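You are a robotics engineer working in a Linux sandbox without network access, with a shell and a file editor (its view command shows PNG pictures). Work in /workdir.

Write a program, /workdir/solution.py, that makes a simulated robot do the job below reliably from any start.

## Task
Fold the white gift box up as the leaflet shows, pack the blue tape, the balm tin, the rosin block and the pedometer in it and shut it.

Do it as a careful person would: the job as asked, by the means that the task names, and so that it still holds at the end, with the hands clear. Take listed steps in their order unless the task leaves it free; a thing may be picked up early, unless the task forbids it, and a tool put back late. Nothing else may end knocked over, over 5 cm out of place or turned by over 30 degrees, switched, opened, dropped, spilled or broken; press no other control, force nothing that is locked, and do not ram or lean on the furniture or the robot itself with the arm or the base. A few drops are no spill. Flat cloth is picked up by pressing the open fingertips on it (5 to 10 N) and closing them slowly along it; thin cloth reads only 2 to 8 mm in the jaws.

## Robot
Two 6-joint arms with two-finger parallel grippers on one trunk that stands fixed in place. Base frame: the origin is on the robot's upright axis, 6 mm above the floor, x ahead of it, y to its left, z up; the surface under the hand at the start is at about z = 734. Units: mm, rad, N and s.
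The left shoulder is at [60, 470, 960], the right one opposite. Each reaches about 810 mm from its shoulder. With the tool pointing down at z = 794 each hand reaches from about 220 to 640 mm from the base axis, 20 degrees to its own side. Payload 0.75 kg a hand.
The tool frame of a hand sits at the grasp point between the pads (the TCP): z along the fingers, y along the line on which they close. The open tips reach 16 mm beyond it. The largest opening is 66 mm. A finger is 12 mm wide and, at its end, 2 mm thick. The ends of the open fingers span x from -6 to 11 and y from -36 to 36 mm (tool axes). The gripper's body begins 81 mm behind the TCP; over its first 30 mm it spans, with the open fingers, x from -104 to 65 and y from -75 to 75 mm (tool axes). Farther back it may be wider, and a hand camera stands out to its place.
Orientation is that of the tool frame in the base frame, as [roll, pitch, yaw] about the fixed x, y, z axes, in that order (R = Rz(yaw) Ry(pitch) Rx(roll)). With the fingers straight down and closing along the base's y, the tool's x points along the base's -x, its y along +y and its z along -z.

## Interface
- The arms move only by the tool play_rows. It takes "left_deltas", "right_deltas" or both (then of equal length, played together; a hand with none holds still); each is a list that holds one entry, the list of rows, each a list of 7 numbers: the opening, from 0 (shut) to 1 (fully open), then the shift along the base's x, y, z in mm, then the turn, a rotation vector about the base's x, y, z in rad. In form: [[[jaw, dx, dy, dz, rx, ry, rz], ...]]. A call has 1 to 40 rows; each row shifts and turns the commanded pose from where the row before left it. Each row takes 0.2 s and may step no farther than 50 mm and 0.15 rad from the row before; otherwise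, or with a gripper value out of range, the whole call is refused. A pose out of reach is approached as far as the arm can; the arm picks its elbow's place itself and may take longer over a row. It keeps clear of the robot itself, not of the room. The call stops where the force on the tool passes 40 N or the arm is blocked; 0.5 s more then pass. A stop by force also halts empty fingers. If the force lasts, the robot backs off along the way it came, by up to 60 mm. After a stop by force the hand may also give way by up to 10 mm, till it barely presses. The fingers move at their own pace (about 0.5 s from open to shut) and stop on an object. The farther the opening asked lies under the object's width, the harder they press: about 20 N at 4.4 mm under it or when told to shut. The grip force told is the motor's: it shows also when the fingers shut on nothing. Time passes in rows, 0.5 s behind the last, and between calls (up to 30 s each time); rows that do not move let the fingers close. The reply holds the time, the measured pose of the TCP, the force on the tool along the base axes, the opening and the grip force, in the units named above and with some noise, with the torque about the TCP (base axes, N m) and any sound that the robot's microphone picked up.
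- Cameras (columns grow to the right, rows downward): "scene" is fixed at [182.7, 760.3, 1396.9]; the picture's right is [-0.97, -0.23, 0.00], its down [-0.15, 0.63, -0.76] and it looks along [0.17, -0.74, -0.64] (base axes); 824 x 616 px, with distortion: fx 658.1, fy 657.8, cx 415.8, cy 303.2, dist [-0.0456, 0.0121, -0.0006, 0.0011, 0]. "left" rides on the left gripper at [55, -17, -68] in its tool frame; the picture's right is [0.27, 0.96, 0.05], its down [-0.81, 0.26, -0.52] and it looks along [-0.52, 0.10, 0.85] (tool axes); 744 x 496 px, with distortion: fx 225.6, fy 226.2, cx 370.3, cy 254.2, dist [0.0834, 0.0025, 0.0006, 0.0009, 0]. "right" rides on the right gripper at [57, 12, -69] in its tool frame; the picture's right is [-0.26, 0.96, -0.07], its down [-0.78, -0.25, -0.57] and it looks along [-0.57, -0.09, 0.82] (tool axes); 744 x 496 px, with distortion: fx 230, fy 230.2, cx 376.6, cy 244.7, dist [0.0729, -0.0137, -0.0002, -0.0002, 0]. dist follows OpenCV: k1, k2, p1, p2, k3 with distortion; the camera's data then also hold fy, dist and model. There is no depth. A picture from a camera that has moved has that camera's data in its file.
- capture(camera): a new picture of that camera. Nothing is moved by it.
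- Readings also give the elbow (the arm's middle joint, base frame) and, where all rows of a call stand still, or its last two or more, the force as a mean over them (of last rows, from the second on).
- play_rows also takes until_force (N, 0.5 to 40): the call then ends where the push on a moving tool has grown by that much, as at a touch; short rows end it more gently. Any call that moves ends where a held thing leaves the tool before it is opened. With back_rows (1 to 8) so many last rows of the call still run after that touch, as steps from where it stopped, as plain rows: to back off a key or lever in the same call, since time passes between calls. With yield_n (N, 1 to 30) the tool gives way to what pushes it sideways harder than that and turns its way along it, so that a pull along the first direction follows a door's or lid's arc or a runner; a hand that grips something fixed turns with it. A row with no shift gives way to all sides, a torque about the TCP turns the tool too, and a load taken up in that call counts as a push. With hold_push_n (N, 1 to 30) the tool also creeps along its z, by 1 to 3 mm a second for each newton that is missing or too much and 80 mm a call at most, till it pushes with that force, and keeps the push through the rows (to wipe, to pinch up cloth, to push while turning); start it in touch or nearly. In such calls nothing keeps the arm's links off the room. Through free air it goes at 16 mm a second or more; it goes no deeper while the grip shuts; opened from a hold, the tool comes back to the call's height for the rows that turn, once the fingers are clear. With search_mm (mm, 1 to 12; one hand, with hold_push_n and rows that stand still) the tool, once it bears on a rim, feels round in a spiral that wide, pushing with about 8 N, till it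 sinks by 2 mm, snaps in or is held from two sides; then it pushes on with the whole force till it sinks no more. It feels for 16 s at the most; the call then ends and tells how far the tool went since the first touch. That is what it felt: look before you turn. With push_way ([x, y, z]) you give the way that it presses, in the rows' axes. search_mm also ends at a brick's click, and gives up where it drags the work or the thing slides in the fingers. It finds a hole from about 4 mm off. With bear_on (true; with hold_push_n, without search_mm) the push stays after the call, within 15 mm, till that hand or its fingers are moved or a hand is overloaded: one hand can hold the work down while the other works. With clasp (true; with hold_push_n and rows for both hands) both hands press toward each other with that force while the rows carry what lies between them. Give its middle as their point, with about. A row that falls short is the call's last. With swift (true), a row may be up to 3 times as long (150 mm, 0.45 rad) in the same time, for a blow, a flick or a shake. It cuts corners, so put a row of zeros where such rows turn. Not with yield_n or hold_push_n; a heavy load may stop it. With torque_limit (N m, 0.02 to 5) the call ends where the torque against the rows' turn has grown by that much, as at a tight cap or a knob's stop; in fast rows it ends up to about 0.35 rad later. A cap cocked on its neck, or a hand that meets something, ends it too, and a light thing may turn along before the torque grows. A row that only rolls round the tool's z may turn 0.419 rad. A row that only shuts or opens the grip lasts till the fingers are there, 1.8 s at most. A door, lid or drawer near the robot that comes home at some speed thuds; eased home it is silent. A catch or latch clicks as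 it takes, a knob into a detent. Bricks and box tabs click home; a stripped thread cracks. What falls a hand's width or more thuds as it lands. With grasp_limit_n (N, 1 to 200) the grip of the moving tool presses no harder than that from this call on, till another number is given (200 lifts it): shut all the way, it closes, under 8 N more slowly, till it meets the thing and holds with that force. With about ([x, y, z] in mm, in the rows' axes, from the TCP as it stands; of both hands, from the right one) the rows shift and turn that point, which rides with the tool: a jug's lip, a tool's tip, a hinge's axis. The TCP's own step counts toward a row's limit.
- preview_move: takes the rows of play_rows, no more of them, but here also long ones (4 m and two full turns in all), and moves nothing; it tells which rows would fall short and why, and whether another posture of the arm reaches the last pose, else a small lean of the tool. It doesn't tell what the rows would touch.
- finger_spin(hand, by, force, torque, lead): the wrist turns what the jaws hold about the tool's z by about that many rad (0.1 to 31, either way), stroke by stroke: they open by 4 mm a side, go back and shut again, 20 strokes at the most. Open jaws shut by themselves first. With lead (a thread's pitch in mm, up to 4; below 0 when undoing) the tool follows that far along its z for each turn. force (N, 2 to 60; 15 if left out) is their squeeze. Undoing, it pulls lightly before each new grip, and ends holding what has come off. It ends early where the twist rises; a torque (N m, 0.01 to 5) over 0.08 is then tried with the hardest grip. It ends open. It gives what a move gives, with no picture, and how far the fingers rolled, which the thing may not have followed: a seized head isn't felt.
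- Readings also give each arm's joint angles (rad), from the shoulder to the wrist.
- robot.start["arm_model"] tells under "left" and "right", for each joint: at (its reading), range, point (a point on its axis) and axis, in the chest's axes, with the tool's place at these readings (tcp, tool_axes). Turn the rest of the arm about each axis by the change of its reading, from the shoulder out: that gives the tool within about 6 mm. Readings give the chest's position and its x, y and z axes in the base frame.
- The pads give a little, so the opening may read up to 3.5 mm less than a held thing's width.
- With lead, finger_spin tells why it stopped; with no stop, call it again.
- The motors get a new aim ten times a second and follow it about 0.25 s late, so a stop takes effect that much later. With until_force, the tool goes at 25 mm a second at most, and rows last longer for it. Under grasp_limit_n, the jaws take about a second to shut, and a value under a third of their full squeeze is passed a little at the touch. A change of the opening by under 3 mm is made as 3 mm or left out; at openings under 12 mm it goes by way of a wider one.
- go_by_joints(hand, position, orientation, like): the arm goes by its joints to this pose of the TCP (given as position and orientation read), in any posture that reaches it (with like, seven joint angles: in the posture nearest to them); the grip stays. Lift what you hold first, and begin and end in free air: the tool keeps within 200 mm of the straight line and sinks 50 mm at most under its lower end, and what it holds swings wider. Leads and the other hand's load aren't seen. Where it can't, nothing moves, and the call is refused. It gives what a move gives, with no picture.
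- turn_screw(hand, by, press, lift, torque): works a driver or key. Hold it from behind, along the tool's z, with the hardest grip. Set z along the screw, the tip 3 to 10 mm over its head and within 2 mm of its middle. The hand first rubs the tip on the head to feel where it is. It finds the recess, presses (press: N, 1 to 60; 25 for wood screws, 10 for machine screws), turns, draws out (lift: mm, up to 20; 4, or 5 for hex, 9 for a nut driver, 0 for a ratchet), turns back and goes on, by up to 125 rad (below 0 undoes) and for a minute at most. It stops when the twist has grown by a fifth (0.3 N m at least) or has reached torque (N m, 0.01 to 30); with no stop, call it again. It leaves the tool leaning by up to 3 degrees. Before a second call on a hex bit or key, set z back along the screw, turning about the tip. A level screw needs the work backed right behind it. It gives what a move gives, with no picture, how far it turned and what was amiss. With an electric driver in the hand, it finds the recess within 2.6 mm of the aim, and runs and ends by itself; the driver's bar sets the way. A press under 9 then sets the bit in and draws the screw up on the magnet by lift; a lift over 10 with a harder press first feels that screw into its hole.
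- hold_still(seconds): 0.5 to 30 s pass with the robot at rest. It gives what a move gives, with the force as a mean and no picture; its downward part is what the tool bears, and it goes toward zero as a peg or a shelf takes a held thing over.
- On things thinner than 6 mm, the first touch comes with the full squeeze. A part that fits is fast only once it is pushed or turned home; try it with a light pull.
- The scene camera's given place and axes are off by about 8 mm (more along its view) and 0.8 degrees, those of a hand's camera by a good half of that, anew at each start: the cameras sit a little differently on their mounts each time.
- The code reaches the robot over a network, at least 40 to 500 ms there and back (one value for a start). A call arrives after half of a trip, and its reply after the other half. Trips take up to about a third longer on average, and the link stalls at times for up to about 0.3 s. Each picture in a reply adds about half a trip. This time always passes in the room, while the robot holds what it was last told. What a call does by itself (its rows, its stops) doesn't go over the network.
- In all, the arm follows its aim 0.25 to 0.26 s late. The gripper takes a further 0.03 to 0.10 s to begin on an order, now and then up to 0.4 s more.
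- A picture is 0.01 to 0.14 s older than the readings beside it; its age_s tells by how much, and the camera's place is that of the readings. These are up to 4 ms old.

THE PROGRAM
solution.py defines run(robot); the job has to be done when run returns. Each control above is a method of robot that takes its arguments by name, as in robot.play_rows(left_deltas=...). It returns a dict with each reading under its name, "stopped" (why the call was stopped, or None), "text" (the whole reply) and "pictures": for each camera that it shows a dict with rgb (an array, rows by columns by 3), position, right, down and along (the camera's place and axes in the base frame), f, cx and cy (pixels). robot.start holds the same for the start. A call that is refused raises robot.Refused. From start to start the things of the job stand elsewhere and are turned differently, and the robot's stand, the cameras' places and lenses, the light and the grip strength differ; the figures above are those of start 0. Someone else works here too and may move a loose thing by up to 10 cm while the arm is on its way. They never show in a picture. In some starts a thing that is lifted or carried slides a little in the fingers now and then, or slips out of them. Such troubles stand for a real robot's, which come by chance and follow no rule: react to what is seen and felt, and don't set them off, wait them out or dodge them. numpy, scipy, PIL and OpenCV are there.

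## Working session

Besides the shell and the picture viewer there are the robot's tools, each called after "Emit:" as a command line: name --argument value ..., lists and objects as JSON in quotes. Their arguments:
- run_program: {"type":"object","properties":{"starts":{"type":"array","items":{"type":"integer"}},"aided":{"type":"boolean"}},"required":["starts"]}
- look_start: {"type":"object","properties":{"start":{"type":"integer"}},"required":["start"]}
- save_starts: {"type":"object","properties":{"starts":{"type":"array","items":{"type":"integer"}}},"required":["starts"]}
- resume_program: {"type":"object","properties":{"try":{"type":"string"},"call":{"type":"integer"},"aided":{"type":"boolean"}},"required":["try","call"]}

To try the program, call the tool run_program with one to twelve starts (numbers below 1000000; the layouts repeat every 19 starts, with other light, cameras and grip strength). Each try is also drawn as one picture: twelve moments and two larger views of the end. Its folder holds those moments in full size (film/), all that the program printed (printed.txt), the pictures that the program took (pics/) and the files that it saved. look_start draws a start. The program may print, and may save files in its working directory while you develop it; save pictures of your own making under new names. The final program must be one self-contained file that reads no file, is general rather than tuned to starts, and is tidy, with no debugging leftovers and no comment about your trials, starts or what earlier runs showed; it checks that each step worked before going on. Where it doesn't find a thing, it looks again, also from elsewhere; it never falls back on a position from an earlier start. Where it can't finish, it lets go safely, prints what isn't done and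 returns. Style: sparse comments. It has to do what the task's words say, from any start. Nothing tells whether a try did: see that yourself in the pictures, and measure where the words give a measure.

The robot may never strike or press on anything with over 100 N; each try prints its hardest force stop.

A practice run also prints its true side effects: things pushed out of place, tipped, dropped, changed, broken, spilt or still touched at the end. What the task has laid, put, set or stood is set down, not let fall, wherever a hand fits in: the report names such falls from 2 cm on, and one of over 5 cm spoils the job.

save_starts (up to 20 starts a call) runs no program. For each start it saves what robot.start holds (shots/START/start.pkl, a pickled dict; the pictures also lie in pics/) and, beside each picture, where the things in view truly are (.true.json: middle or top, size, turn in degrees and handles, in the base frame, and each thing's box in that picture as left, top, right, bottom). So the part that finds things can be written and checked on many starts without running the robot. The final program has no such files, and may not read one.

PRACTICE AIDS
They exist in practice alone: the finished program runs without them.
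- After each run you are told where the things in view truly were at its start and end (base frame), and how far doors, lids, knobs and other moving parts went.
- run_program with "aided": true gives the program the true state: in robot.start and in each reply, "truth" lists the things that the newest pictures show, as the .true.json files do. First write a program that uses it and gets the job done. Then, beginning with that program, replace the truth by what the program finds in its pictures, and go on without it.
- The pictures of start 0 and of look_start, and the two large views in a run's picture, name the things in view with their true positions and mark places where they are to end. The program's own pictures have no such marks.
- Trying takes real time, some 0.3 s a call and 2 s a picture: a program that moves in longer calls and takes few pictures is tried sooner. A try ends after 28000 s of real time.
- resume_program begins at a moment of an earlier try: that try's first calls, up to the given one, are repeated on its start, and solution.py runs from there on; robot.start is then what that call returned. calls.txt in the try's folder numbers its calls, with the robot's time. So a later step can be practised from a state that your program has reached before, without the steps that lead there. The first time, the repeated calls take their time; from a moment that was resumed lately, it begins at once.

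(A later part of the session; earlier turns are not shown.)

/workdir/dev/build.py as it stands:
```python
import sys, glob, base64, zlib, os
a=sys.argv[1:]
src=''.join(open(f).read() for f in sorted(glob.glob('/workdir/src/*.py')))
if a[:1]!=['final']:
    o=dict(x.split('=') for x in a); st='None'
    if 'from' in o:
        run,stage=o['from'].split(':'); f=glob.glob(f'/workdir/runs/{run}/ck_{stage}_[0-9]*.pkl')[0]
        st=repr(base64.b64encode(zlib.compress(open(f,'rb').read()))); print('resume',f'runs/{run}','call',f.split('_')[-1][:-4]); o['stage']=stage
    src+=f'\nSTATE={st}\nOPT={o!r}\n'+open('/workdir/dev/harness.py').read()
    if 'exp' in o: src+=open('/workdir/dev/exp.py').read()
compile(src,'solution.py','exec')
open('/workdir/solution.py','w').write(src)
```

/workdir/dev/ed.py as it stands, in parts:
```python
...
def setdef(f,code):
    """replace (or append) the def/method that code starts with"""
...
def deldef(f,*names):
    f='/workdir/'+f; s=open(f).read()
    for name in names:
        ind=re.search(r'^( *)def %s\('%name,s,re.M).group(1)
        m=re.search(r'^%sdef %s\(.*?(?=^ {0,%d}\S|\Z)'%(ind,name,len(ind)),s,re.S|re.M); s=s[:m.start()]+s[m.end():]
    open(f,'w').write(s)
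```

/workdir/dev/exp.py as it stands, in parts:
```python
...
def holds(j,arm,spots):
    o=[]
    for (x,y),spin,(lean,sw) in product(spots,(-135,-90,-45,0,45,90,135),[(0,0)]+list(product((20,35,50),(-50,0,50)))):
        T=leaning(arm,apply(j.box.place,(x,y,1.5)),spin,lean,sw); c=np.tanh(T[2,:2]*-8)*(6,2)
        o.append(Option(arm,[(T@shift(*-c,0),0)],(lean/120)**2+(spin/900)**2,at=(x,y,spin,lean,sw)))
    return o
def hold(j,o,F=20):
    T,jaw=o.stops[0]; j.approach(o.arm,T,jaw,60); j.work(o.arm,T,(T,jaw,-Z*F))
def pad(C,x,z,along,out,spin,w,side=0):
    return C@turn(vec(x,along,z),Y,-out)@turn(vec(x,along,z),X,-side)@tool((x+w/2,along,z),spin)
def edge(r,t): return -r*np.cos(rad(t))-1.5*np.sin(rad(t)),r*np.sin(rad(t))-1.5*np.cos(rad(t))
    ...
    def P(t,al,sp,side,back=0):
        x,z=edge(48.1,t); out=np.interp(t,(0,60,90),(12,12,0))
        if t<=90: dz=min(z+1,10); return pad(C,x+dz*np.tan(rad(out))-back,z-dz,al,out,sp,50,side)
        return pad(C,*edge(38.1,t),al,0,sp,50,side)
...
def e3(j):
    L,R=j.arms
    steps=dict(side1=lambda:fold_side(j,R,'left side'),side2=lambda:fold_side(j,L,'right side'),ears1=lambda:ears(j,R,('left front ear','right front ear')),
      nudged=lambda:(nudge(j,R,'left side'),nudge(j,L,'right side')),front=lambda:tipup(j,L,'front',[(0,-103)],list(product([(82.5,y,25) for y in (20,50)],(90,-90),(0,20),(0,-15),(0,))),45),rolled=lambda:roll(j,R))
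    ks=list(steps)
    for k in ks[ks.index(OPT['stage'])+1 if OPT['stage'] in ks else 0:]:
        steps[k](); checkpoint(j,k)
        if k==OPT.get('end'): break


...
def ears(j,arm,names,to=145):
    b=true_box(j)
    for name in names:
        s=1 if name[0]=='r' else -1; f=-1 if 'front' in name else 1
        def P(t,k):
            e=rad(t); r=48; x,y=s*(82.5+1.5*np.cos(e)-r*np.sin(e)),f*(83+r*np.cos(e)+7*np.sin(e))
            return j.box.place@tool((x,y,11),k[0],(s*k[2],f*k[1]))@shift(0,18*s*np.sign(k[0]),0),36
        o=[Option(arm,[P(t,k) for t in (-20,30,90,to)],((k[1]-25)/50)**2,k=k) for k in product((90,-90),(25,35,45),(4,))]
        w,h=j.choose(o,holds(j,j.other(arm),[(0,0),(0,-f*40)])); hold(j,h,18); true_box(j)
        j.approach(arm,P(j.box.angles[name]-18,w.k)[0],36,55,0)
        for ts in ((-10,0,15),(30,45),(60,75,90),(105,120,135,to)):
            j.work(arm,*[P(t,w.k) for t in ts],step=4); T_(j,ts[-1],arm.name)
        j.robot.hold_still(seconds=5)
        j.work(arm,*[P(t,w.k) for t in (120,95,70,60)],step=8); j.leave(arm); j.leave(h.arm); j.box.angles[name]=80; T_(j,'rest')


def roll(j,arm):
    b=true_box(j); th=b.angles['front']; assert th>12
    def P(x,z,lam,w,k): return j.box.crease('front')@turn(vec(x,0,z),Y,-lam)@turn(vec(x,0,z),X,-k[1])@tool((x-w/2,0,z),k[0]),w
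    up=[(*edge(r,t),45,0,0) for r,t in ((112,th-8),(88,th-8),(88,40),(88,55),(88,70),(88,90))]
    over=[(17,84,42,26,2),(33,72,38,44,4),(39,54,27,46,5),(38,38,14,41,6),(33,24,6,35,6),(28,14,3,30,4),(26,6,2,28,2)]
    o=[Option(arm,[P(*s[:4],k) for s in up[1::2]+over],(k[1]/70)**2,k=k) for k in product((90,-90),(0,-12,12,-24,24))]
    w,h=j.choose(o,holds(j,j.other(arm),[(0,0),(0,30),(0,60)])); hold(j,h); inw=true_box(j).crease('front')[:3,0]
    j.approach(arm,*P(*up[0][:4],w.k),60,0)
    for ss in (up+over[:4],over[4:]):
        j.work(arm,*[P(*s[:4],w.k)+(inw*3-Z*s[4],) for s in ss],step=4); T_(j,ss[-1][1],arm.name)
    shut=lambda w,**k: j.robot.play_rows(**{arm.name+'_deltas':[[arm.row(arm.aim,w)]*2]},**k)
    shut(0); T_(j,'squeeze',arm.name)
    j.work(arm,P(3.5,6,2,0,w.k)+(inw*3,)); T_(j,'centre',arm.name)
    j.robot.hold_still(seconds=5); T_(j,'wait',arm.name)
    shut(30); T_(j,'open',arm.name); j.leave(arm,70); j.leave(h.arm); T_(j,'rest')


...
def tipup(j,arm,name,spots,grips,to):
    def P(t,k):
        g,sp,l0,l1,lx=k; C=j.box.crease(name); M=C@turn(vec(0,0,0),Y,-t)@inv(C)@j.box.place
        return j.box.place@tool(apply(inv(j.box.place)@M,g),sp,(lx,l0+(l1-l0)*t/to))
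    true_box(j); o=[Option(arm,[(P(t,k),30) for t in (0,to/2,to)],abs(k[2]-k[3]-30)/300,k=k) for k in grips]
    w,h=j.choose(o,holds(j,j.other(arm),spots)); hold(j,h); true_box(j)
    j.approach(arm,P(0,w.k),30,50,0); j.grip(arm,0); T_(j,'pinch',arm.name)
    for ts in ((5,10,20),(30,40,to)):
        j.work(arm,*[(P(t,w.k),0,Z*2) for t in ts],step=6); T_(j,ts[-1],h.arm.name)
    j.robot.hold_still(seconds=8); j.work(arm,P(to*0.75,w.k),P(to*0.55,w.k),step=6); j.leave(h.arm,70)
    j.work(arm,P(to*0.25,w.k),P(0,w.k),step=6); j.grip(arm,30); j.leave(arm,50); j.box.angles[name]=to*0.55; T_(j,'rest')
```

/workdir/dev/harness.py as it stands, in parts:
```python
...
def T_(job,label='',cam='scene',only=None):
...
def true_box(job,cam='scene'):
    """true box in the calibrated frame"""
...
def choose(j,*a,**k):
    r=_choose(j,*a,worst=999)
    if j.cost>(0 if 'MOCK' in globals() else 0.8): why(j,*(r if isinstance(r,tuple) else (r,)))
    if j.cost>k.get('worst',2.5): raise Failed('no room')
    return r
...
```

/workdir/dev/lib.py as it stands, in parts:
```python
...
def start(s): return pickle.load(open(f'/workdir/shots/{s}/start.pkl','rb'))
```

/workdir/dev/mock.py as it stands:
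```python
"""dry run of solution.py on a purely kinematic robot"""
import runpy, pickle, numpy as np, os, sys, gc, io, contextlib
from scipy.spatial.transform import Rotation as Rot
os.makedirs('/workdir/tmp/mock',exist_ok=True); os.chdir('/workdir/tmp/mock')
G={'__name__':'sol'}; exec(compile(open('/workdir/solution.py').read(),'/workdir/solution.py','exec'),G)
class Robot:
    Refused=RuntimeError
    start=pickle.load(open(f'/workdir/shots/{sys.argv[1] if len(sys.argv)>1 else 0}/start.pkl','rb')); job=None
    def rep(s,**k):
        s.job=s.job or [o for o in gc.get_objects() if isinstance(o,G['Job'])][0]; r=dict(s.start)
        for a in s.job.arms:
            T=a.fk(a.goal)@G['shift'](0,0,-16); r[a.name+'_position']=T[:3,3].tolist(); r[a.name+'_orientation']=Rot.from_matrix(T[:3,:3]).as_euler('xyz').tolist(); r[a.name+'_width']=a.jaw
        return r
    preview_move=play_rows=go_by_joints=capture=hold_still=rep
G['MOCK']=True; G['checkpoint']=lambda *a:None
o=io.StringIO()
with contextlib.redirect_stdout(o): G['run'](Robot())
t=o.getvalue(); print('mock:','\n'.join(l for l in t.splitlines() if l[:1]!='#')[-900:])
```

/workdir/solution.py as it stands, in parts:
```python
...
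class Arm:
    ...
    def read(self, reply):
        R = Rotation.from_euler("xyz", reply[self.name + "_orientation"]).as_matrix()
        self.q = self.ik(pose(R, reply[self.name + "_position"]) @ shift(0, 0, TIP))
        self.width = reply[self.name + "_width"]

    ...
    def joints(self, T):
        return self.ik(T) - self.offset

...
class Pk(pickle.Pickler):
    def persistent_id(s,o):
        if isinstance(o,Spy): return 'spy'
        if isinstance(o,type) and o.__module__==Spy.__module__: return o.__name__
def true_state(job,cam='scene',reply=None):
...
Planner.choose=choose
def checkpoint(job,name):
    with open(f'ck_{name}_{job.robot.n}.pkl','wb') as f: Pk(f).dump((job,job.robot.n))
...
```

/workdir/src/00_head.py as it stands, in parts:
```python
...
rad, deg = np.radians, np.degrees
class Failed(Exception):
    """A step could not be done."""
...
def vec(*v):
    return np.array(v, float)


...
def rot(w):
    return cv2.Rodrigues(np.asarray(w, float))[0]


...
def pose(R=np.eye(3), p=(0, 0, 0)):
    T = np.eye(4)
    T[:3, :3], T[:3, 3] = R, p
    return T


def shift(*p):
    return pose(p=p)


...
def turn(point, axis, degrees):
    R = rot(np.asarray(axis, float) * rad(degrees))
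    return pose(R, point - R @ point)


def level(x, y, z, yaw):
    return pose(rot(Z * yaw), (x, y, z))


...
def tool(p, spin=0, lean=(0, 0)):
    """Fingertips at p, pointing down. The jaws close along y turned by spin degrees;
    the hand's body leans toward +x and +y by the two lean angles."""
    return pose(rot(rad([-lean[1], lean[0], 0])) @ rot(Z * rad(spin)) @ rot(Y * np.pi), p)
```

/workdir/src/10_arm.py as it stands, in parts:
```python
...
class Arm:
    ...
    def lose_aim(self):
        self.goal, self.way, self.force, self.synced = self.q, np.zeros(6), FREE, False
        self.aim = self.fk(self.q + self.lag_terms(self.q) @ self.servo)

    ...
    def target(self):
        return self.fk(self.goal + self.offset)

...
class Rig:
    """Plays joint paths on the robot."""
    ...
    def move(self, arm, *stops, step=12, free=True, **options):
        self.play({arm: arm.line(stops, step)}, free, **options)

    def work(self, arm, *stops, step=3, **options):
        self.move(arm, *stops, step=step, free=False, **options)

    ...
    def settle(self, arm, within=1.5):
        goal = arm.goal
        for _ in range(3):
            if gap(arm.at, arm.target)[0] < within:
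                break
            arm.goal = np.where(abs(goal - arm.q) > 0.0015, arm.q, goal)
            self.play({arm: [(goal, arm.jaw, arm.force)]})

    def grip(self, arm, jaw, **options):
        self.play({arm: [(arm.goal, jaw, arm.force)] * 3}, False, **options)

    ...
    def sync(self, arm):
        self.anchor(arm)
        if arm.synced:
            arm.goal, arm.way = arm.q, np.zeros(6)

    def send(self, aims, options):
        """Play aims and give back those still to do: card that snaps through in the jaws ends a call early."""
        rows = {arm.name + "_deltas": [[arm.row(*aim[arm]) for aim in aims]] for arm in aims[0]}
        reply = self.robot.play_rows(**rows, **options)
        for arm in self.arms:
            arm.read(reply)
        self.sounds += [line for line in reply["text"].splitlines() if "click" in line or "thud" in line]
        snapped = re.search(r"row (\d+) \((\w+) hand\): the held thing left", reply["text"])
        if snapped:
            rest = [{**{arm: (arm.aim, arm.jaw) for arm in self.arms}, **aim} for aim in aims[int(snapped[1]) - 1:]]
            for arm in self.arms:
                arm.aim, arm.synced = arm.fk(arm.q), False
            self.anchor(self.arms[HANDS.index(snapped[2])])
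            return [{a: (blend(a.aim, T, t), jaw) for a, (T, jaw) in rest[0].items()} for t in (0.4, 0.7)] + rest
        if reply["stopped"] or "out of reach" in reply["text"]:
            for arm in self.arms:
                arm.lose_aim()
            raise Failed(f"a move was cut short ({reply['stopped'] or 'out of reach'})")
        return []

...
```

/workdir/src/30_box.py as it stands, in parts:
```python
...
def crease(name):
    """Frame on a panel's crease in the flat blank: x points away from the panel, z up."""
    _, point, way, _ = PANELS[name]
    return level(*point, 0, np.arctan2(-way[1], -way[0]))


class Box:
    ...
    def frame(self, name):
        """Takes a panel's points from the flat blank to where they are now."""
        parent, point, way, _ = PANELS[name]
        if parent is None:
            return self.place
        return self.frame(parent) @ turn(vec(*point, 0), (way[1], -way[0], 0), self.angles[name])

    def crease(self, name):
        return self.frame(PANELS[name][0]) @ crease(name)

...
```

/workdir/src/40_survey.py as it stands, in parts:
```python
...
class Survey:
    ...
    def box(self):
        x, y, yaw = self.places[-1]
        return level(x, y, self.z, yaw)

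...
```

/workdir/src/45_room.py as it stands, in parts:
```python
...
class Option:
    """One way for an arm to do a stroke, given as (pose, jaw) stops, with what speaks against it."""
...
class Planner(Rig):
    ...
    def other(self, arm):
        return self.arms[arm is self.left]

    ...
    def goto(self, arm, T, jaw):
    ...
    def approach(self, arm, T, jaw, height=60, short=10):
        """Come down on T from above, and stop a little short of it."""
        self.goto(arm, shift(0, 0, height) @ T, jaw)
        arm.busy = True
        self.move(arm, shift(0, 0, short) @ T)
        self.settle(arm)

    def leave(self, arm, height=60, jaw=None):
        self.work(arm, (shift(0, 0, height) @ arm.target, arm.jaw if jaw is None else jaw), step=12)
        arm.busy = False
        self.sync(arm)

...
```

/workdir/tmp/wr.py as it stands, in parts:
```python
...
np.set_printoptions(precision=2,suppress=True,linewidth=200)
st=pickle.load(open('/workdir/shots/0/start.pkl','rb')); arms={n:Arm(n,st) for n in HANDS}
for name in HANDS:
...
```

Emit:
resume_program --try "runs/039_start0" --call 291 --aided true

```text
start 0: the program ran to its end; ended at 752 s after 26 calls; force stops 0; side effects: none; picture: runs/043_start0/film.png
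truly, at the start (base frame, mm): white gift box middle [390.0, 57.0, 735.0], turned -14.0 degrees; blue tape middle [272.0, -260.0, 748.0], turned 16.0 degrees; white gift box inside top [391.0, 58.0, 737.0], turned -14.0 degrees; balm tin middle [288.0, -204.0, 748.0], turned -5.0 degrees; rosin block middle [359.0, -218.0, 748.0], turned 115.0 degrees; pedometer middle [374.0, -292.0, 747.0], turned 23.0 degrees; white gift box left front ear middle [261.0, -28.0, 735.0], turned to -0.0 degrees (shut 90.0, open 0.0); white gift box front wall middle [364.0, -51.0, 735.0], turned to -0.0 degrees (shut 90.0, open 0.0); white gift box left side middle [288.0, 81.0, 735.0], turned to 0.0 degrees (shut 90.0, open 0.0); white gift box wall top middle [358.0, -78.0, 735.0], turned to -0.0 degrees (shut 90.0, open 0.0); white gift box inner wall middle [352.0, -104.0, 735.0], turned to 0.0 degrees (shut 90.0, open 0.0); gift goods tray middle [313.0, -247.0, 739.0], turned -92.0 degrees; white gift box right front ear middle [467.0, -77.0, 735.0], turned to -0.0 degrees (shut 90.0, open 0.0); white gift box left back ear middle [314.0, 188.0, 735.0], turned to 0.0 degrees (shut 90.0, open 0.0); white gift box right side middle [493.0, 32.0, 735.0], turned to 0.0 degrees (shut 90.0, open 0.0); white gift box back wall middle [416.0, 164.0, 735.0], turned to -0.0 degrees (shut 90.0, open 0.0)
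truly, at the end (base frame, mm): white gift box middle [366.0, 92.0, 735.0], turned 8.0 degrees; blue tape middle [272.0, -260.0, 748.0], turned 16.0 degrees; white gift box inside top [365.0, 93.0, 737.0], turned 8.0 degrees; balm tin middle [288.0, -204.0, 748.0], turned -5.0 degrees; rosin block middle [359.0, -218.0, 748.0], turned 115.0 degrees; pedometer middle [374.0, -292.0, 747.0], turned 23.0 degrees; white gift box inner wall middle [379.0, -1.0, 787.0], turned to 52.9 degrees (shut 90.0, open 0.0); white gift box wall top middle [382.0, -23.0, 776.0], turned to 55.2 degrees (shut 90.0, open 0.0); white gift box front wall middle [380.0, -9.0, 754.0], turned to 50.4 degrees (shut 90.0, open 0.0); white gift box right front ear middle [431.0, 15.0, 760.0], turned to 86.5 degrees (shut 90.0, open 0.0); white gift box left front ear middle [321.0, -2.0, 764.0], turned to 84.3 degrees (shut 90.0, open 0.0); white gift box back wall middle [350.0, 201.0, 735.0], turned to 0.0 degrees (shut 90.0, open 0.0); white gift box right side middle [447.0, 104.0, 759.0], turned to 87.5 degrees (shut 90.0, open 0.0); white gift box right back ear middle [438.0, 213.0, 759.0], turned to -13.2 degrees (shut 90.0, open 0.0); white gift box left side middle [281.0, 79.0, 759.0], turned to 79.6 degrees (shut 90.0, open 0.0); white gift box left back ear middle [260.0, 187.0, 758.0], turned to -10.1 degrees (shut 90.0, open 0.0)
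truly, parts that move: white gift box left front ear turns from 90 (shut) to 0 (open) degrees: -0 at the start, -0 to 91.8 on the way, 84.3 at the end; white gift box front wall turns from 90 (shut) to 0 (open) degrees: -0 at the start, -0 to 89 on the way, 50.4 at the end; white gift box left side turns from 90 (shut) to 0 (open) degrees: 0 at the start, 0 to 90 on the way, 79.6 at the end; white gift box wall top turns from 90 (shut) to 0 (open) degrees: -0 at the start, -0 to 96.8 on the way, 55.2 at the end; white gift box inner wall turns from 90 (shut) to 0 (open) degrees: 0 at the start, 0 to 93.4 on the way, 52.9 at the end; white gift box right front ear turns from 90 (shut) to 0 (open) degrees: -0 at the start, -0 to 91.7 on the way, 86.5 at the end; white gift box left back ear turns from 90 (shut) to 0 (open) degrees: 0 at the start, -10.1 to 0 on the way, -10.1 at the end; white gift box right side turns from 90 (shut) to 0 (open) degrees: 0 at the start, 0 to 90.1 on the way, 87.5 at the end
#302 38: T=92 I=23 F=89 Lf=92 Rf=92 Lb=-10 Ls=89 Rs=89 Rb=-13 B(367,89,735,8,0) r(-0,-69,31.4)e(-0,-0,-2)w41g0F(-0,2,-4)20
#304 6: I=56 T=97 Rf=90 Lf=90 B(367,90,735,8,0) r(2,-72,9.5)e(2,3,4)w28g3F(0,3,-5)7
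#306 squeeze: I=64 T=96 B(367,90,735,8,0) r(3,-73,8.8)e(3,2,3)w23g19F(-0,4,-5)16
#308 centre: I=82 T=83 B(367,90,735,8,0) r(2,-76,9.2)e(2,8,3)w19g15F(-1,-1,-0)31
#310 wait: I=93 T=76 B(367,90,735,8,0) r(2,-76,9.2)e(2,8,3)w19g17F(-1,-1,-0)21
#312 open: I=87 T=75 B(367,90,735,8,0) r(1,-78,8.4)e(1,5,2)w30g1F(0,-1,0)30
#317 rest: I=53 T=55 F=50 Rf=86 Lf=84 Rs=88 Ls=80 B(366,92,735,8,0) l(-0,53,63.9)e(0,0,0)w0g16F(0,0,0)10 r(1,-84,77.0)e(-0,-0,0)w30g0F(0,0,-0)8
```

```bash
cd /workdir && dev/p <<'EOF'
sub('dev/exp.py',"""    j.work(arm,P(3.5,6,2,0,w.k)+(inw*3,)); T_(j,'centre',arm.name)
    j.robot.hold_still(seconds=5); T_(j,'wait',arm.name)
""","""    for lam in (-5,4,-5,4,-5): j.work(arm,P(3.5,7,lam,0,w.k)+(inw*-8,)); T_(j,lam,arm.name)
    j.work(arm,P(3.5,7,0,0,w.k))
""","(28,14,3,30,4),(26,6,2,28,2)","(28,14,0,30,4),(26,6,-5,31,2)")
EOF
python3 dev/build.py exp=e3 from=039_start0:front && python3 dev/mock.py
```

```text
resume runs/039_start0 call 291
mock: cost 0.55 | r j4 0.14 q3 1.8 room 42 (-90, 12) | l j4 0.39 q3 0.6 room 73 (0, 60, 0, 20, -50) | apart 21
```

Emit:
resume_program --try "runs/039_start0" --call 291 --aided true

```text
start 0: the program ran to its end; ended at 759 s after 36 calls; force stops 0; side effects: none; picture: runs/044_start0/film.png
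truly, at the start (base frame, mm): white gift box middle [390.0, 57.0, 735.0], turned -14.0 degrees; blue tape middle [272.0, -260.0, 748.0], turned 16.0 degrees; white gift box inside top [391.0, 58.0, 737.0], turned -14.0 degrees; balm tin middle [288.0, -204.0, 748.0], turned -5.0 degrees; rosin block middle [359.0, -218.0, 748.0], turned 115.0 degrees; pedometer middle [374.0, -292.0, 747.0], turned 23.0 degrees; white gift box left front ear middle [261.0, -28.0, 735.0], turned to -0.0 degrees (shut 90.0, open 0.0); white gift box front wall middle [364.0, -51.0, 735.0], turned to -0.0 degrees (shut 90.0, open 0.0); white gift box left side middle [288.0, 81.0, 735.0], turned to 0.0 degrees (shut 90.0, open 0.0); white gift box wall top middle [358.0, -78.0, 735.0], turned to -0.0 degrees (shut 90.0, open 0.0); white gift box inner wall middle [352.0, -104.0, 735.0], turned to 0.0 degrees (shut 90.0, open 0.0); gift goods tray middle [313.0, -247.0, 739.0], turned -92.0 degrees; white gift box right front ear middle [467.0, -77.0, 735.0], turned to -0.0 degrees (shut 90.0, open 0.0); white gift box left back ear middle [314.0, 188.0, 735.0], turned to 0.0 degrees (shut 90.0, open 0.0); white gift box right side middle [493.0, 32.0, 735.0], turned to 0.0 degrees (shut 90.0, open 0.0); white gift box back wall middle [416.0, 164.0, 735.0], turned to -0.0 degrees (shut 90.0, open 0.0)
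truly, at the end (base frame, mm): white gift box middle [363.0, 88.0, 735.0], turned 7.0 degrees; blue tape middle [272.0, -260.0, 748.0], turned 16.0 degrees; white gift box inside top [363.0, 89.0, 737.0], turned 7.0 degrees; balm tin middle [288.0, -204.0, 748.0], turned -5.0 degrees; rosin block middle [359.0, -218.0, 748.0], turned 115.0 degrees; pedometer middle [374.0, -292.0, 747.0], turned 23.0 degrees; white gift box wall top middle [374.0, 5.0, 784.0], turned to 79.2 degrees (shut 90.0, open 0.0); white gift box inner wall middle [373.0, 9.0, 761.0], turned to 99.8 degrees (shut 90.0, open 0.0); white gift box front wall middle [374.0, 2.0, 759.0], turned to 89.5 degrees (shut 90.0, open 0.0); white gift box right front ear middle [426.0, 12.0, 760.0], turned to 89.6 degrees (shut 90.0, open 0.0); white gift box left front ear middle [321.0, -2.0, 760.0], turned to 89.6 degrees (shut 90.0, open 0.0); white gift box back wall middle [349.0, 198.0, 735.0], turned to 0.0 degrees (shut 90.0, open 0.0); white gift box right back ear middle [436.0, 208.0, 759.0], turned to -13.2 degrees (shut 90.0, open 0.0); white gift box right side middle [444.0, 98.0, 759.0], turned to 89.2 degrees (shut 90.0, open 0.0); white gift box left back ear middle [263.0, 185.0, 759.0], turned to -10.1 degrees (shut 90.0, open 0.0); white gift box left side middle [282.0, 77.0, 759.0], turned to 88.8 degrees (shut 90.0, open 0.0)
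truly, parts that move: white gift box left front ear turns from 90 (shut) to 0 (open) degrees: -0 at the start, -0 to 93.6 on the way, 89.6 at the end; white gift box front wall turns from 90 (shut) to 0 (open) degrees: -0 at the start, -0 to 90.5 on the way, 89.5 at the end; white gift box left side turns from 90 (shut) to 0 (open) degrees: 0 at the start, 0 to 90.3 on the way, 88.8 at the end; white gift box wall top turns from 90 (shut) to 0 (open) degrees: -0 at the start, -0 to 97.6 on the way, 79.2 at the end; white gift box inner wall turns from 90 (shut) to 0 (open) degrees: 0 at the start, 0 to 109.2 on the way, 99.8 at the end; white gift box right front ear turns from 90 (shut) to 0 (open) degrees: -0 at the start, -0 to 93.1 on the way, 89.6 at the end; white gift box left back ear turns from 90 (shut) to 0 (open) degrees: 0 at the start, -10.1 to 0 on the way, -10.1 at the end; white gift box right side turns from 90 (shut) to 0 (open) degrees: 0 at the start, 0 to 90.2 on the way, 89.2 at the end
#305 38: T=93 I=24 F=90 Lf=94 Rf=93 Rb=-13 Rs=90 Lb=-10 Ls=90 B(367,90,735,8,0) r(-1,-68,31.5)e(-1,0,-2)w41g1F(-1,1,-4)17
#307 6: I=54 T=98 Lf=91 Rf=91 B(367,90,735,8,0) r(1,-71,13.2)e(1,5,6)w30g3F(-2,-0,-3)25
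#309 squeeze: I=65 T=93 B(367,90,735,8,0) r(2,-73,12.7)e(2,3,5)w24g19F(-0,3,-5)11
#311 -5: I=109 T=71 Lf=90 Rf=90 Ls=88 B(364,86,735,7,0) r(-4,-85,14.6)e(-4,-2,8)w10g18F(4,-4,-8)22
#313 4:  B(363,86,735,7,0) r(-4,-84,13.9)e(-4,-1,7)w9g21F(4,-3,-9)27
   [ 314 heard: click, click ]
#315 -5: I=101 T=80 B(363,86,735,7,0) r(-5,-85,13.3)e(-5,-2,6)w9g20F(6,-4,-8)15
#317 4:  B(363,86,735,7,0) r(-4,-85,12.7)e(-4,-2,6)w9g20F(5,-4,-8)27
#319 -5:  B(363,85,735,7,0) r(-5,-85,12.7)e(-5,-2,6)w9g20F(6,-5,-7)16
#322 open: I=100 B(364,86,735,7,0) r(-0,-82,12.3)e(-0,1,5)w30g0F(0,-1,-3)20
#327 rest:  B(363,88,735,7,0) l(0,53,63.9)e(0,0,0)w0g16F(0,0,0)9 r(-0,-84,75.4)e(0,0,0)w30g0F(0,0,0)8
```

```bash
cd /workdir
dev/p <<'EOF'
sub('dev/exp.py',"(s*k[2],f*k[1]))@shift","(s*np.interp(t,(80,145),(4,-15)),f*k[1]))@shift",
"for ts in ((-10,0,15),(30,45),(60,75,90),(105,120,135,to)):","for ts in ((-10,0,15,30,45,60,75,90,105,120,135,to),):",
"rolled=lambda:roll(j,R))","""rolled=lambda:roll(j,R),
      seated=lambda:seat(j,R),ears2=lambda:ears(j,L,('left back ear','right back ear')),
      back=lambda:tipup(j,R,'back',[(0,103)],list(product([(-81.5,y,25) for y in (-20,-40)],(90,-90),(0,-20),(0,-15),(0,))),45),
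      up=lambda:raise_lid(j,L),wing1=lambda:wing(j,L,'right wing'),wing2=lambda:wing(j,L,'left wing'))""")
setdef('dev/exp.py','''
def seat(j,arm):
    true_box(j); o=holds(j,arm,[(0,-82)])
    for k in o: k.stops=[(shift(0,0,48)@k.stops[0][0],0)]
    hold(j,j.choose(o),16); j.robot.hold_still(seconds=2); T_(j,'seat',arm.name); j.leave(arm); T_(j,'rest',arm.name)
def raise_lid(j,arm,to=96):
    b=true_box(j); th=b.angles['back']
    def P(t,r,k): return pad(j.box.crease('back'),*edge(r,t),0,k[1],k[0],0,k[2]),0
    path=[(266,th-4),(236,th-4)]+[(236,t) for t in np.linspace(th+8,to,7)]
    o=[Option(arm,[P(t,r,k) for r,t in path[::2]],(k[2]/70)**2,k=k) for k in product((90,-90),(35,45),(0,-15,15))]
    w,h=j.choose(o,holds(j,j.other(arm),[(0,0),(0,-30)])); hold(j,h); true_box(j)
    j.approach(arm,*P(*path[0][::-1],w.k),60,0); j.work(arm,*[P(t,r,w.k) for r,t in path],step=8); j.robot.hold_still(seconds=8); T_(j,to,arm.name)
    j.work(arm,*[P(t,236,w.k) for t in (80,65,50,44)],P(44,275,w.k),step=10); j.leave(arm); j.leave(h.arm); j.box.angles['back']=52; T_(j,'rest')
def wing(j,arm,name,to=135):
    s=1 if name[0]=='r' else -1; true_box(j)
    def P(t,r,k,w=0,y=252):
        c=vec(s*77.6,y,0); T=pose(np.c_[X,Z,-Y],c+X*s*r)@pose(rot(Y*rad(-s*k[1]))@rot(Z*rad(k[0])))
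        return j.box.frame('lid')@turn(c,-Y*s,t)@T,w
    def Q(t,k,r=26,more=0): return P(t/2-90,-r*np.sin(rad(t/2)),k,2*r*np.cos(rad(t/2))+3+more)
    ks=list(product((0,180),(0,15,30)))
    w,h=j.choose([Option(arm,[P(t,25,k) for t in (0,45,90,to)],((k[1]-30)/80)**2,k=k) for k in ks],holds(j,j.other(arm),[(0,0),(0,-30)])); hold(j,h); true_box(j)
    T=P(0,25,w.k)[0]; j.goto(arm,T@shift(0,0,-100),36); arm.busy=True; j.move(arm,T); j.settle(arm); j.grip(arm,0); T_(j,'pinch',arm.name)
    for ts in (range(0,91,15),(105,120,to)): j.work(arm,*[P(t,25,w.k) for t in ts]); T_(j,ts[-1],arm.name)
    j.robot.hold_still(seconds=8); j.work(arm,*[P(t,25,w.k) for t in (120,100,80)],step=5); j.grip(arm,20); j.work(arm,arm.target@shift(0,0,-100),step=12); j.sync(arm)
    j.box.angles[name]=75; T_(j,'rest',arm.name); th=true_box(j).angles[name]
    w=j.choose([Option(arm,[Q(t,k) for t in (th,120,160)],((k[1]-30)/80)**2,k=k) for k in product((0,180),(15,30,45))])
    T,jaw=Q(th,w.k,more=16); j.goto(arm,T@shift(0,0,-100),jaw); j.move(arm,T); j.settle(arm); T_(j,'astride',arm.name)
    for ts in ((th,100,120),(140,160,170)): j.work(arm,*[Q(t,w.k) for t in ts],step=2); T_(j,ts[-1],arm.name)
    j.robot.hold_still(seconds=8); T_(j,'dwell',arm.name); j.work(arm,Q(130,w.k),Q(90,w.k,more=10)); j.work(arm,arm.target@shift(0,0,-100),step=12); j.leave(arm,5); j.leave(h.arm); j.box.angles[name]=92; T_(j,'rest')
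''')
sub('dev/exp.py',"j.leave(arm,70); j.leave(h.arm); T_(j,'rest')","j.leave(arm,70); j.leave(h.arm); j.box.angles.update(front=90,top=90,inner=90); T_(j,'rest')")
EOF
sed -i 's/\[-900:\]/[-2500:]/' dev/mock.py
python3 dev/build.py exp=e3 from=044_start0:rolled && python3 dev/mock.py
```

```text
resume runs/044_start0 call 327
mock: cost 0.00 | r j1 0.20 q3 0.0 room 116 (0, -82, -45, 0, 0)
cost 3.48 | l j4 0.05 q3 1.9 room -9 (90, 25, 4) | r j1 0.23 q3 0.0 room 66 (0, -40, 0, 20, 0) | apart 21
File "e3:970 > <lambda>:965 > ears:1000 > choose:887 Failed('no room')
```

```bash
cd /workdir && nproc && cat > dev/station.py <<'EOF'
"""costs of the planned ops (solution.py as built) at several box places: station.py x,y,yaw ..."""
import pickle, numpy as np, os, sys, io, contextlib, multiprocessing as mp
os.environ['OMP_NUM_THREADS']='1'; os.chdir('/workdir/tmp/mock')
def one(st):
    G={'__name__':'sol'}; exec(compile(open('/workdir/solution.py').read(),'/workdir/solution.py','exec'),G)
    class Robot:
        Refused=RuntimeError; start=pickle.load(open('/workdir/shots/0/start.pkl','rb'))
        def rep(s,**k): return dict(s.start)
        preview_move=play_rows=go_by_joints=capture=hold_still=rep
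    G['MOCK']=True; J=G['Job']; out=[]; cs=[]
    def play(j,paths,*a,**k):
        for arm,p in paths.items(): arm.q=arm.goal=p[-1][0]; arm.jaw=arm.width=p[-1][1]
    def goto(j,arm,T,jaw): play(j,{arm:[(arm.joints(T),jaw)]})
    def leave(j,arm,*a,**k): goto(j,arm,arm.rest,0)
    def choose(j,*a,**k): r=G['_choose'](j,*a,worst=1e9); cs.append(j.cost); return r
    def ck(j,name): out.append(name+' '+'/'.join(f'{min(c,9.9):.1f}' for c in cs)); cs.clear()
    J.play,J.goto,J.leave,J.choose=play,goto,leave,choose; J.sync=J.settle=lambda *a,**k:None; G['checkpoint']=ck; G['T_']=lambda *a,**k:{}
    e=G[G['OPT']['exp']]
    def ex(j):
        j.box.place=G['level'](st[0],st[1],j.box.place[2,3],np.radians(st[2]))
        for a in j.arms: leave(j,a)
        e(j)
    G[G['OPT']['exp']]=ex; o=io.StringIO()
    with contextlib.redirect_stdout(o): G['run'](Robot())
    return f'{st} '+' '.join(out)+' '+o.getvalue()[-150:].strip()
from itertools import product
sts=[s for a in sys.argv[1:] for s in product(*[list(map(int,p.split('/'))) for p in a.split(',')])]
with mp.Pool() as p: print('\n'.join(p.map(one,sts)))
EOF
time python3 dev/station.py 380/420,20/80,8/35/60
```

```text
2
(380, 20, 8) seated 0.0 ears2 1.2/0.7 back 0.1 up 0.0 wing1 0.0/0.0 wing2 0.3/1.0 
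(380, 20, 35) seated 0.0 ears2 6.7/1.7 back 0.1 up 1.9 wing1 0.0/0.6 wing2 0.0/0.6 
(380, 20, 60) seated 0.0 ears2 9.9/1.5 back 0.1 up 2.3 wing1 0.4/1.9 wing2 0.0/0.0 
(380, 80, 8) seated 0.0 ears2 1.1/1.1 back 0.1 up 0.0 wing1 0.0/0.0 wing2 0.3/0.5 
(380, 80, 35) seated 0.0 ears2 9.9/9.9 back 0.1 up 1.9 wing1 0.0/0.4 wing2 0.0/0.8 
(380, 80, 60) seated 0.0 ears2 9.9/3.3 back 0.1 up 2.4 wing1 0.6/2.1 wing2 0.1/0.0 
(420, 20, 8) seated 0.0 ears2 0.3/0.1 back 0.1 up 0.0 wing1 0.0/0.0 wing2 0.3/0.6 
(420, 20, 35) seated 0.0 ears2 2.8/0.8 back 0.1 up 0.2 wing1 0.0/0.5 wing2 0.0/0.8 
(420, 20, 60) seated 0.0 ears2 3.7/1.4 back 0.1 up 2.3 wing1 0.5/2.8 wing2 0.0/0.0 
(420, 80, 8) seated 0.0 ears2 0.2/0.6 back 0.1 up 0.1 wing1 0.1/0.0 wing2 0.4/0.4 
(420, 80, 35) seated 0.0 ears2 9.0/4.7 back 0.1 up 0.1 wing1 0.1/0.3 wing2 0.1/1.1 
(420, 80, 60) seated 0.1 ears2 7.2/3.5 back 0.2 up 2.3 wing1 0.4/1.7 wing2 0.1/0.0 
real	0m2.256s
user	0m4.135s
sys	0m0.166s
```

```bash
cd /workdir && dev/p <<'EOF'
sub('dev/exp.py',"(4,-15)),f*k[1]))@shift","(4,-15)),f*k[1]*np.interp(t,(-10,60),(k[2],1))))@shift",
"for t in (-20,30,90,to)],((k[1]-25)/50)**2,k=k) for k in product((90,-90),(25,35,45),(4,))]","for t in (-20,30,60,90,to)],((k[1]-25)/30)**2,k=k) for k in product((90,-90),(17,25,35),(0,1))]",
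"seated=lambda:seat(j,R)","seated=lambda:(seat(j,R),carry(j,R,410,70,2))")
setdef('dev/exp.py','''
def carry(j,arm,x,y,yaw):
    b=true_box(j); to=level(x,y,b.place[2,3],rad(yaw))
    w=j.choose([Option(arm,[(B@tool((0,-83,28),sp),36) for B in (b.place,to)]) for sp in (0,180)]); (A,_),(B,_)=w.stops
    j.approach(arm,A,36,50,0); j.grip(arm,0); j.work(arm,B,step=6); j.grip(arm,36); j.leave(arm); j.box.place=to; T_(j,'carried')
''')
EOF
python3 dev/build.py exp=e3 from=044_start0:rolled && python3 dev/station.py 380/410,70,-10/2 && python3 dev/mock.py | tail -2
```

```text
resume runs/044_start0 call 327
(380, 70, -10) seated 0.0/0.1 ears2 0.0/0.1 back 0.1 up 0.0 wing1 0.0/0.0 wing2 0.3/0.2 
(380, 70, 2) seated 0.0/0.1 ears2 0.0/0.1 back 0.1 up 0.0 wing1 0.0/0.0 wing2 0.3/0.2 
(410, 70, -10) seated 0.0/0.1 ears2 0.0/0.1 back 0.1 up 0.0 wing1 0.0/0.0 wing2 0.3/0.2 
(410, 70, 2) seated 0.0/0.1 ears2 0.0/0.1 back 0.1 up 0.0 wing1 0.0/0.0 wing2 0.3/0.2 
cost 0.03 | l j1 0.26 q3 0.7 room 150 (180, 30) | r j1 0.16 q3 0.0 room 66 (0, -30, 0, 20, 0) | apart 115
File "e3:970 > <lambda>:967 > wing:1072 > goto:717 > swing:283 > play:259 Failed("a pose is out of the left arm's reach")
```

```bash
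cd /workdir && sed -i 's/shift(0,0,-100)/shift(0,0,-55)/g' dev/exp.py && dev/p <<'EOF'
sub('dev/exp.py',"[P(t,25,k) for t in (0,45,90,to)]","[(P(0,25,k)[0]@shift(0,0,-55),36)]+[P(t,25,k) for t in (0,45,90,to)]",
"[Q(t,k) for t in (th,120,160)]","[(Q(th,k)[0]@shift(0,0,-55),60)]+[Q(t,k) for t in (th,120,170)]")
EOF
python3 dev/build.py exp=e3 from=044_start0:rolled && python3 dev/mock.py | tail -3
```

```text
resume runs/044_start0 call 327
cost 0.03 | l j1 0.19 q3 0.7 room 150 (180, 30) | r j1 0.16 q3 0.0 room 66 (0, -30, 0, 20, 0) | apart 115
cost 0.29 | l j4 0.58 q3 1.0 room 74 (180, 0) | r j1 0.16 q3 0.0 room 66 (0, -30, 0, 20, 0) | apart 160
cost 0.23 | l j4 0.35 q3 1.5 room 51 (0, 15)
```

Emit:
resume_program --try "runs/044_start0" --call 327 --aided true

```text
start 0: the program ran to its end; ended at 940 s after 74 calls; force stops 0; side effects: none; picture: runs/045_start0/film.png
truly, at the start (base frame, mm): white gift box middle [390.0, 57.0, 735.0], turned -14.0 degrees; blue tape middle [272.0, -260.0, 748.0], turned 16.0 degrees; white gift box inside top [391.0, 58.0, 737.0], turned -14.0 degrees; balm tin middle [288.0, -204.0, 748.0], turned -5.0 degrees; rosin block middle [359.0, -218.0, 748.0], turned 115.0 degrees; pedometer middle [374.0, -292.0, 747.0], turned 23.0 degrees; white gift box left front ear middle [261.0, -28.0, 735.0], turned to -0.0 degrees (shut 90.0, open 0.0); white gift box front wall middle [364.0, -51.0, 735.0], turned to -0.0 degrees (shut 90.0, open 0.0); white gift box left side middle [288.0, 81.0, 735.0], turned to 0.0 degrees (shut 90.0, open 0.0); white gift box wall top middle [358.0, -78.0, 735.0], turned to -0.0 degrees (shut 90.0, open 0.0); white gift box inner wall middle [352.0, -104.0, 735.0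], turned to 0.0 degrees (shut 90.0, open 0.0); gift goods tray middle [313.0, -247.0, 739.0], turned -92.0 degrees; white gift box right front ear middle [467.0, -77.0, 735.0], turned to -0.0 degrees (shut 90.0, open 0.0); white gift box left back ear middle [314.0, 188.0, 735.0], turned to 0.0 degrees (shut 90.0, open 0.0); white gift box right side middle [493.0, 32.0, 735.0], turned to 0.0 degrees (shut 90.0, open 0.0); white gift box back wall middle [416.0, 164.0, 735.0], turned to -0.0 degrees (shut 90.0, open 0.0)
truly, at the end (base frame, mm): white gift box middle [413.0, 57.0, 735.0], turned 3.0 degrees; blue tape middle [272.0, -260.0, 748.0], turned 16.0 degrees; white gift box inside top [413.0, 59.0, 737.0], turned 3.0 degrees; balm tin middle [288.0, -204.0, 748.0], turned -5.0 degrees; pedometer middle [374.0, -292.0, 747.0], turned 23.0 degrees; white gift box left side middle [331.0, 52.0, 759.0], turned to 89.3 degrees (shut 90.0, open 0.0); white gift box left back ear middle [353.0, 139.0, 759.0], turned to 86.2 degrees (shut 90.0, open 0.0); white gift box back wall middle [407.0, 167.0, 741.0], turned to 14.1 degrees (shut 90.0, open 0.0); white gift box left front ear middle [365.0, -29.0, 759.0], turned to 89.6 degrees (shut 90.0, open 0.0); white gift box right back ear middle [463.0, 144.0, 759.0], turned to 87.5 degrees (shut 90.0, open 0.0); white gift box wall top middle [418.0, -27.0, 783.0], turned to 88.0 degrees (shut 90.0, open 0.0); white gift box inner wall middle [417.0, -23.0, 760.0], turned to 91.1 degrees (shut 90.0, open 0.0); white gift box front wall middle [418.0, -30.0, 759.0], turned to 89.4 degrees (shut 90.0, open 0.0); white gift box lid middle [401.0, 269.0, 766.0], turned to -0.6 degrees (shut 90.0, open 0.0); white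 gift box left lid wing middle [305.0, 267.0, 767.0], turned to 1.2 degrees (shut 90.0, open 0.0); white gift box right side middle [495.0, 61.0, 759.0], turned to 89.2 degrees (shut 90.0, open 0.0)
truly, parts that move: white gift box left front ear turns from 90 (shut) to 0 (open) degrees: -0 at the start, -0 to 93.6 on the way, 89.6 at the end; white gift box front wall turns from 90 (shut) to 0 (open) degrees: -0 at the start, -0 to 90.5 on the way, 89.4 at the end; white gift box left side turns from 90 (shut) to 0 (open) degrees: 0 at the start, 0 to 90.3 on the way, 89.3 at the end; white gift box wall top turns from 90 (shut) to 0 (open) degrees: -0 at the start, -0 to 97.6 on the way, 88 at the end; white gift box inner wall turns from 90 (shut) to 0 (open) degrees: 0 at the start, 0 to 109.2 on the way, 91.1 at the end; white gift box right front ear turns from 90 (shut) to 0 (open) degrees: -0 at the start, -0 to 93.1 on the way, 89.6 at the end; white gift box left back ear turns from 90 (shut) to 0 (open) degrees: 0 at the start, -10.1 to 147.3 on the way, 86.2 at the end; white gift box right side turns from 90 (shut) to 0 (open) degrees: 0 at the start, 0 to 90.2 on the way, 89.2 at the end
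#333 seat: T=80 I=98 F=90 Lf=90 Rf=90 B=-2 Rb=-13 Rs=89 Lb=-10 Ls=89 B(363,87,739,7,2) r(-0,-84,49.6)e(-0,-2,0)w0g16F(-0,1,-16)19
#336 rest: B=0 B(363,87,735,7,0) r(1,-83,107.5)e(0,0,0)w0g16F(0,0,0)9
#345 carried:  B(417,73,735,3,0) l(-53,70,63.9)e(0,-0,-0)w0g16F(0,0,0)9 r(-0,-84,86.3)e(0,0,0)w36g0F(0,0,0)8
#358 145: Lb=147 I=92 T=87 B(414,68,735,4,0) l(-33,48,7.5)e(3,1,1)w36g0F(-1,-2,-2)15
#365 rest: Lb=87 B(410,64,735,3,0) l(-23,114,72.6)e(0,0,0)w36g0F(0,-1,-1)10 r(4,-32,62.2)e(0,0,0)w0g16F(0,0,0)9
#374 145: Rb=150 B(408,60,735,3,0) l(36,47,7.4)e(-0,0,1)w36g0F(1,-1,-2)16
#381 rest: Rb=88 B(405,56,735,3,0) l(26,112,73.9)e(0,-0,0)w36g0F(-0,-0,-0)13 r(8,-27,62.9)e(0,0,0)w0g15F(0,0,0)8
#391 pinch:  B(404,56,735,3,0) r(-83,-40,23.0)e(-1,-0,-2)w2g20F(0,-1,2)20
#393 20: B=17 B(404,59,760,3,17) l(-1,103,1.3)e(-1,-0,-0)w0g15F(-1,-0,-19)23
#395 45: B=37 B(402,74,787,2,37) l(-1,103,1.1)e(-1,1,-0)w0g16F(-1,-1,-19)27
   [ 401 right hand out of reach, approached as far as the arm can: row 1 (row 1: the arm can't take that pose from this posture; short by 0.0 mm and 0.105 rad) ]
File "e3:970 > <lambda>:966 > tipup:1045 > grip:296 > play:271 > send:323 Failed('a move was cut short (out of reach)')
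```

```bash
cd /workdir && cat > tmp/q.py <<'EOF'
import pickle,sys,numpy as np
np.set_printoptions(precision=3,suppress=True,linewidth=200)
for n,nm,qa,q,f,t,way,stop,used in pickle.load(open(f'/workdir/runs/{sys.argv[1]}/servo.pkl','rb')):
    if nm[0]==sys.argv[2] and int(sys.argv[3])<=n<=int(sys.argv[4]) and used: print(n,qa,np.round((qa-q)*1000),f,t)
EOF
python3 tmp/q.py 045_start0 r 388 402; python3 tmp/q.py 040_start0 r 305 315; sed -n '399,402p' runs/045_start0/calls.txt | cut -c1-400; python3 -c "
import pickle;s=pickle.load(open('/workdir/shots/0/start.pkl','rb'));print(s['arm_model']['right']['range'])"
```

```text
388 [ 1.09   0.814  1.061 -0.001  1.186 -0.518] [  3.  -3. -19.   0.  -1.  -2.] [-8.1, -16.6, 2.3] [-0.27, 0.21, -0.05]
389 [ 1.09   0.892  1.1   -0.002  1.082 -0.518] [ 1. -2. -8.  2.  4. -4.] [3.2, 3.3, 5.1] [-0.3, 0.28, -0.07]
390 [ 1.09   0.893  1.098 -0.002  1.084 -0.518] [ 1. -6. -6.  1.  1. -3.] [-7.9, -17.8, 3.2] [0.47, -0.22, -0.03]
392 [ 1.076  0.751  1.132  0.066  1.04  -0.555] [ -5. -64.  -4.   8.  -9.  -9.] [10.3, 21.3, -7.4] [-0.53, 0.05, -0.01]
394 [ 1.089  0.776  1.033  0.15   1.02  -0.576] [ -2. -22. -12.  15. -20.   5.] [-12.6, -27.1, -2.0] [-0.55, -0.24, 0.27]
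397 [ 1.076  0.788  1.128  0.078  1.044 -0.555] [ -8. -11.   5.  -6.   9.  -7.] [-2.3, 1.8, -0.6] [0.66, -0.11, -0.09]
400 [ 1.09   0.893  1.084 -0.006  1.092 -0.513] [  1.  52.   5. -13.  15.   6.] [-11.3, -22.2, 22.6] [2.59, -0.1, 0.22]
401 [ 1.09   0.893  1.084 -0.006  1.092 -0.513] [  2.  56.   2. -15.  19.  13.] [6.1, 10.8, 2.1] [-0.03, -0.02, 0.07]
305 [0.993 0.957 0.986 0.074 1.066 0.839] [ 4.  5. -8. -2.  8.  2.] [-9.9, -16.5, 6.6] [0.3, -0.01, 0.0]
307 [0.993 0.957 0.986 0.074 1.066 0.839] [  7.  -0.  -5.  12. -13.  -2.] [-5.2, -14.5, 10.0] [-0.35, 0.23, 0.08]
309 [ 1.003  1.002  0.902 -0.006  1.165  0.884] [-3. -0.  4. -8. -8.  1.] [-14.9, -20.6, 9.0] [0.67, 0.1, 0.02]
311 [ 1.003  1.031  0.927 -0.006  1.154  0.884] [ -4.  31.  23.  -8. -10.   2.] [8.2, 15.0, 25.1] [-0.34, 0.63, -0.03]
313 [ 1.003  1.031  0.927 -0.006  1.154  0.884] [ -3.  34.  20.  -8. -10.   2.] [-4.7, -7.8, -0.1] [0.26, -0.21, 0.0]
315 [ 1.003  0.863  0.861 -0.006  1.302  0.884] [  -0.    7. -134.  -10.  132.    6.] [0.0, -0.4, -8.6] [0.36, -0.13, -0.05]
399 934.1 s go_by_joints
400 937.6 s play_rows
401 939.7 s play_rows
[[-3.05433, 3.05433], [-1.81514, 1.22173], [0.0, 0.0], [0.03491, 3.10669], [-3.05433, 3.05433], [-1.8326, 2.19911], [-3.05433, 3.05433]]
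```

```bash
cd /workdir && dev/p <<'EOF'
sub('src/10_arm.py','''        if reply["stopped"] or "out of reach" in reply["text"]:
            for arm in self.arms:
                arm.lose_aim()
            raise Failed(f"a move was cut short ({reply['stopped'] or 'out of reach'})")
''','''        if reply["stopped"]:
            for arm in self.arms:
                arm.lose_aim()
            raise Failed(f"a move was cut short ({reply['stopped']})")
        for arm in self.arms:
            if f"{arm.name} hand out of reach" in reply["text"]:
                arm.lose_aim()
''')
sub('dev/exp.py',"(seat(j,R),carry(j,R,410,70,2))","carry(j,R,410,70,2)","j.robot.hold_still(seconds=8); j.work(arm,P(to*0.75","j.robot.hold_still(seconds=3); j.work(arm,P(to*0.75")
deldef('dev/exp.py','seat')
EOF
python3 dev/build.py exp=e3 from=045_start0:ears2 && python3 dev/mock.py | tail -1
```

```text
resume runs/045_start0 call 381
cost 0.31 | l j4 0.29 q3 1.6 room 38 (0, 15)
```

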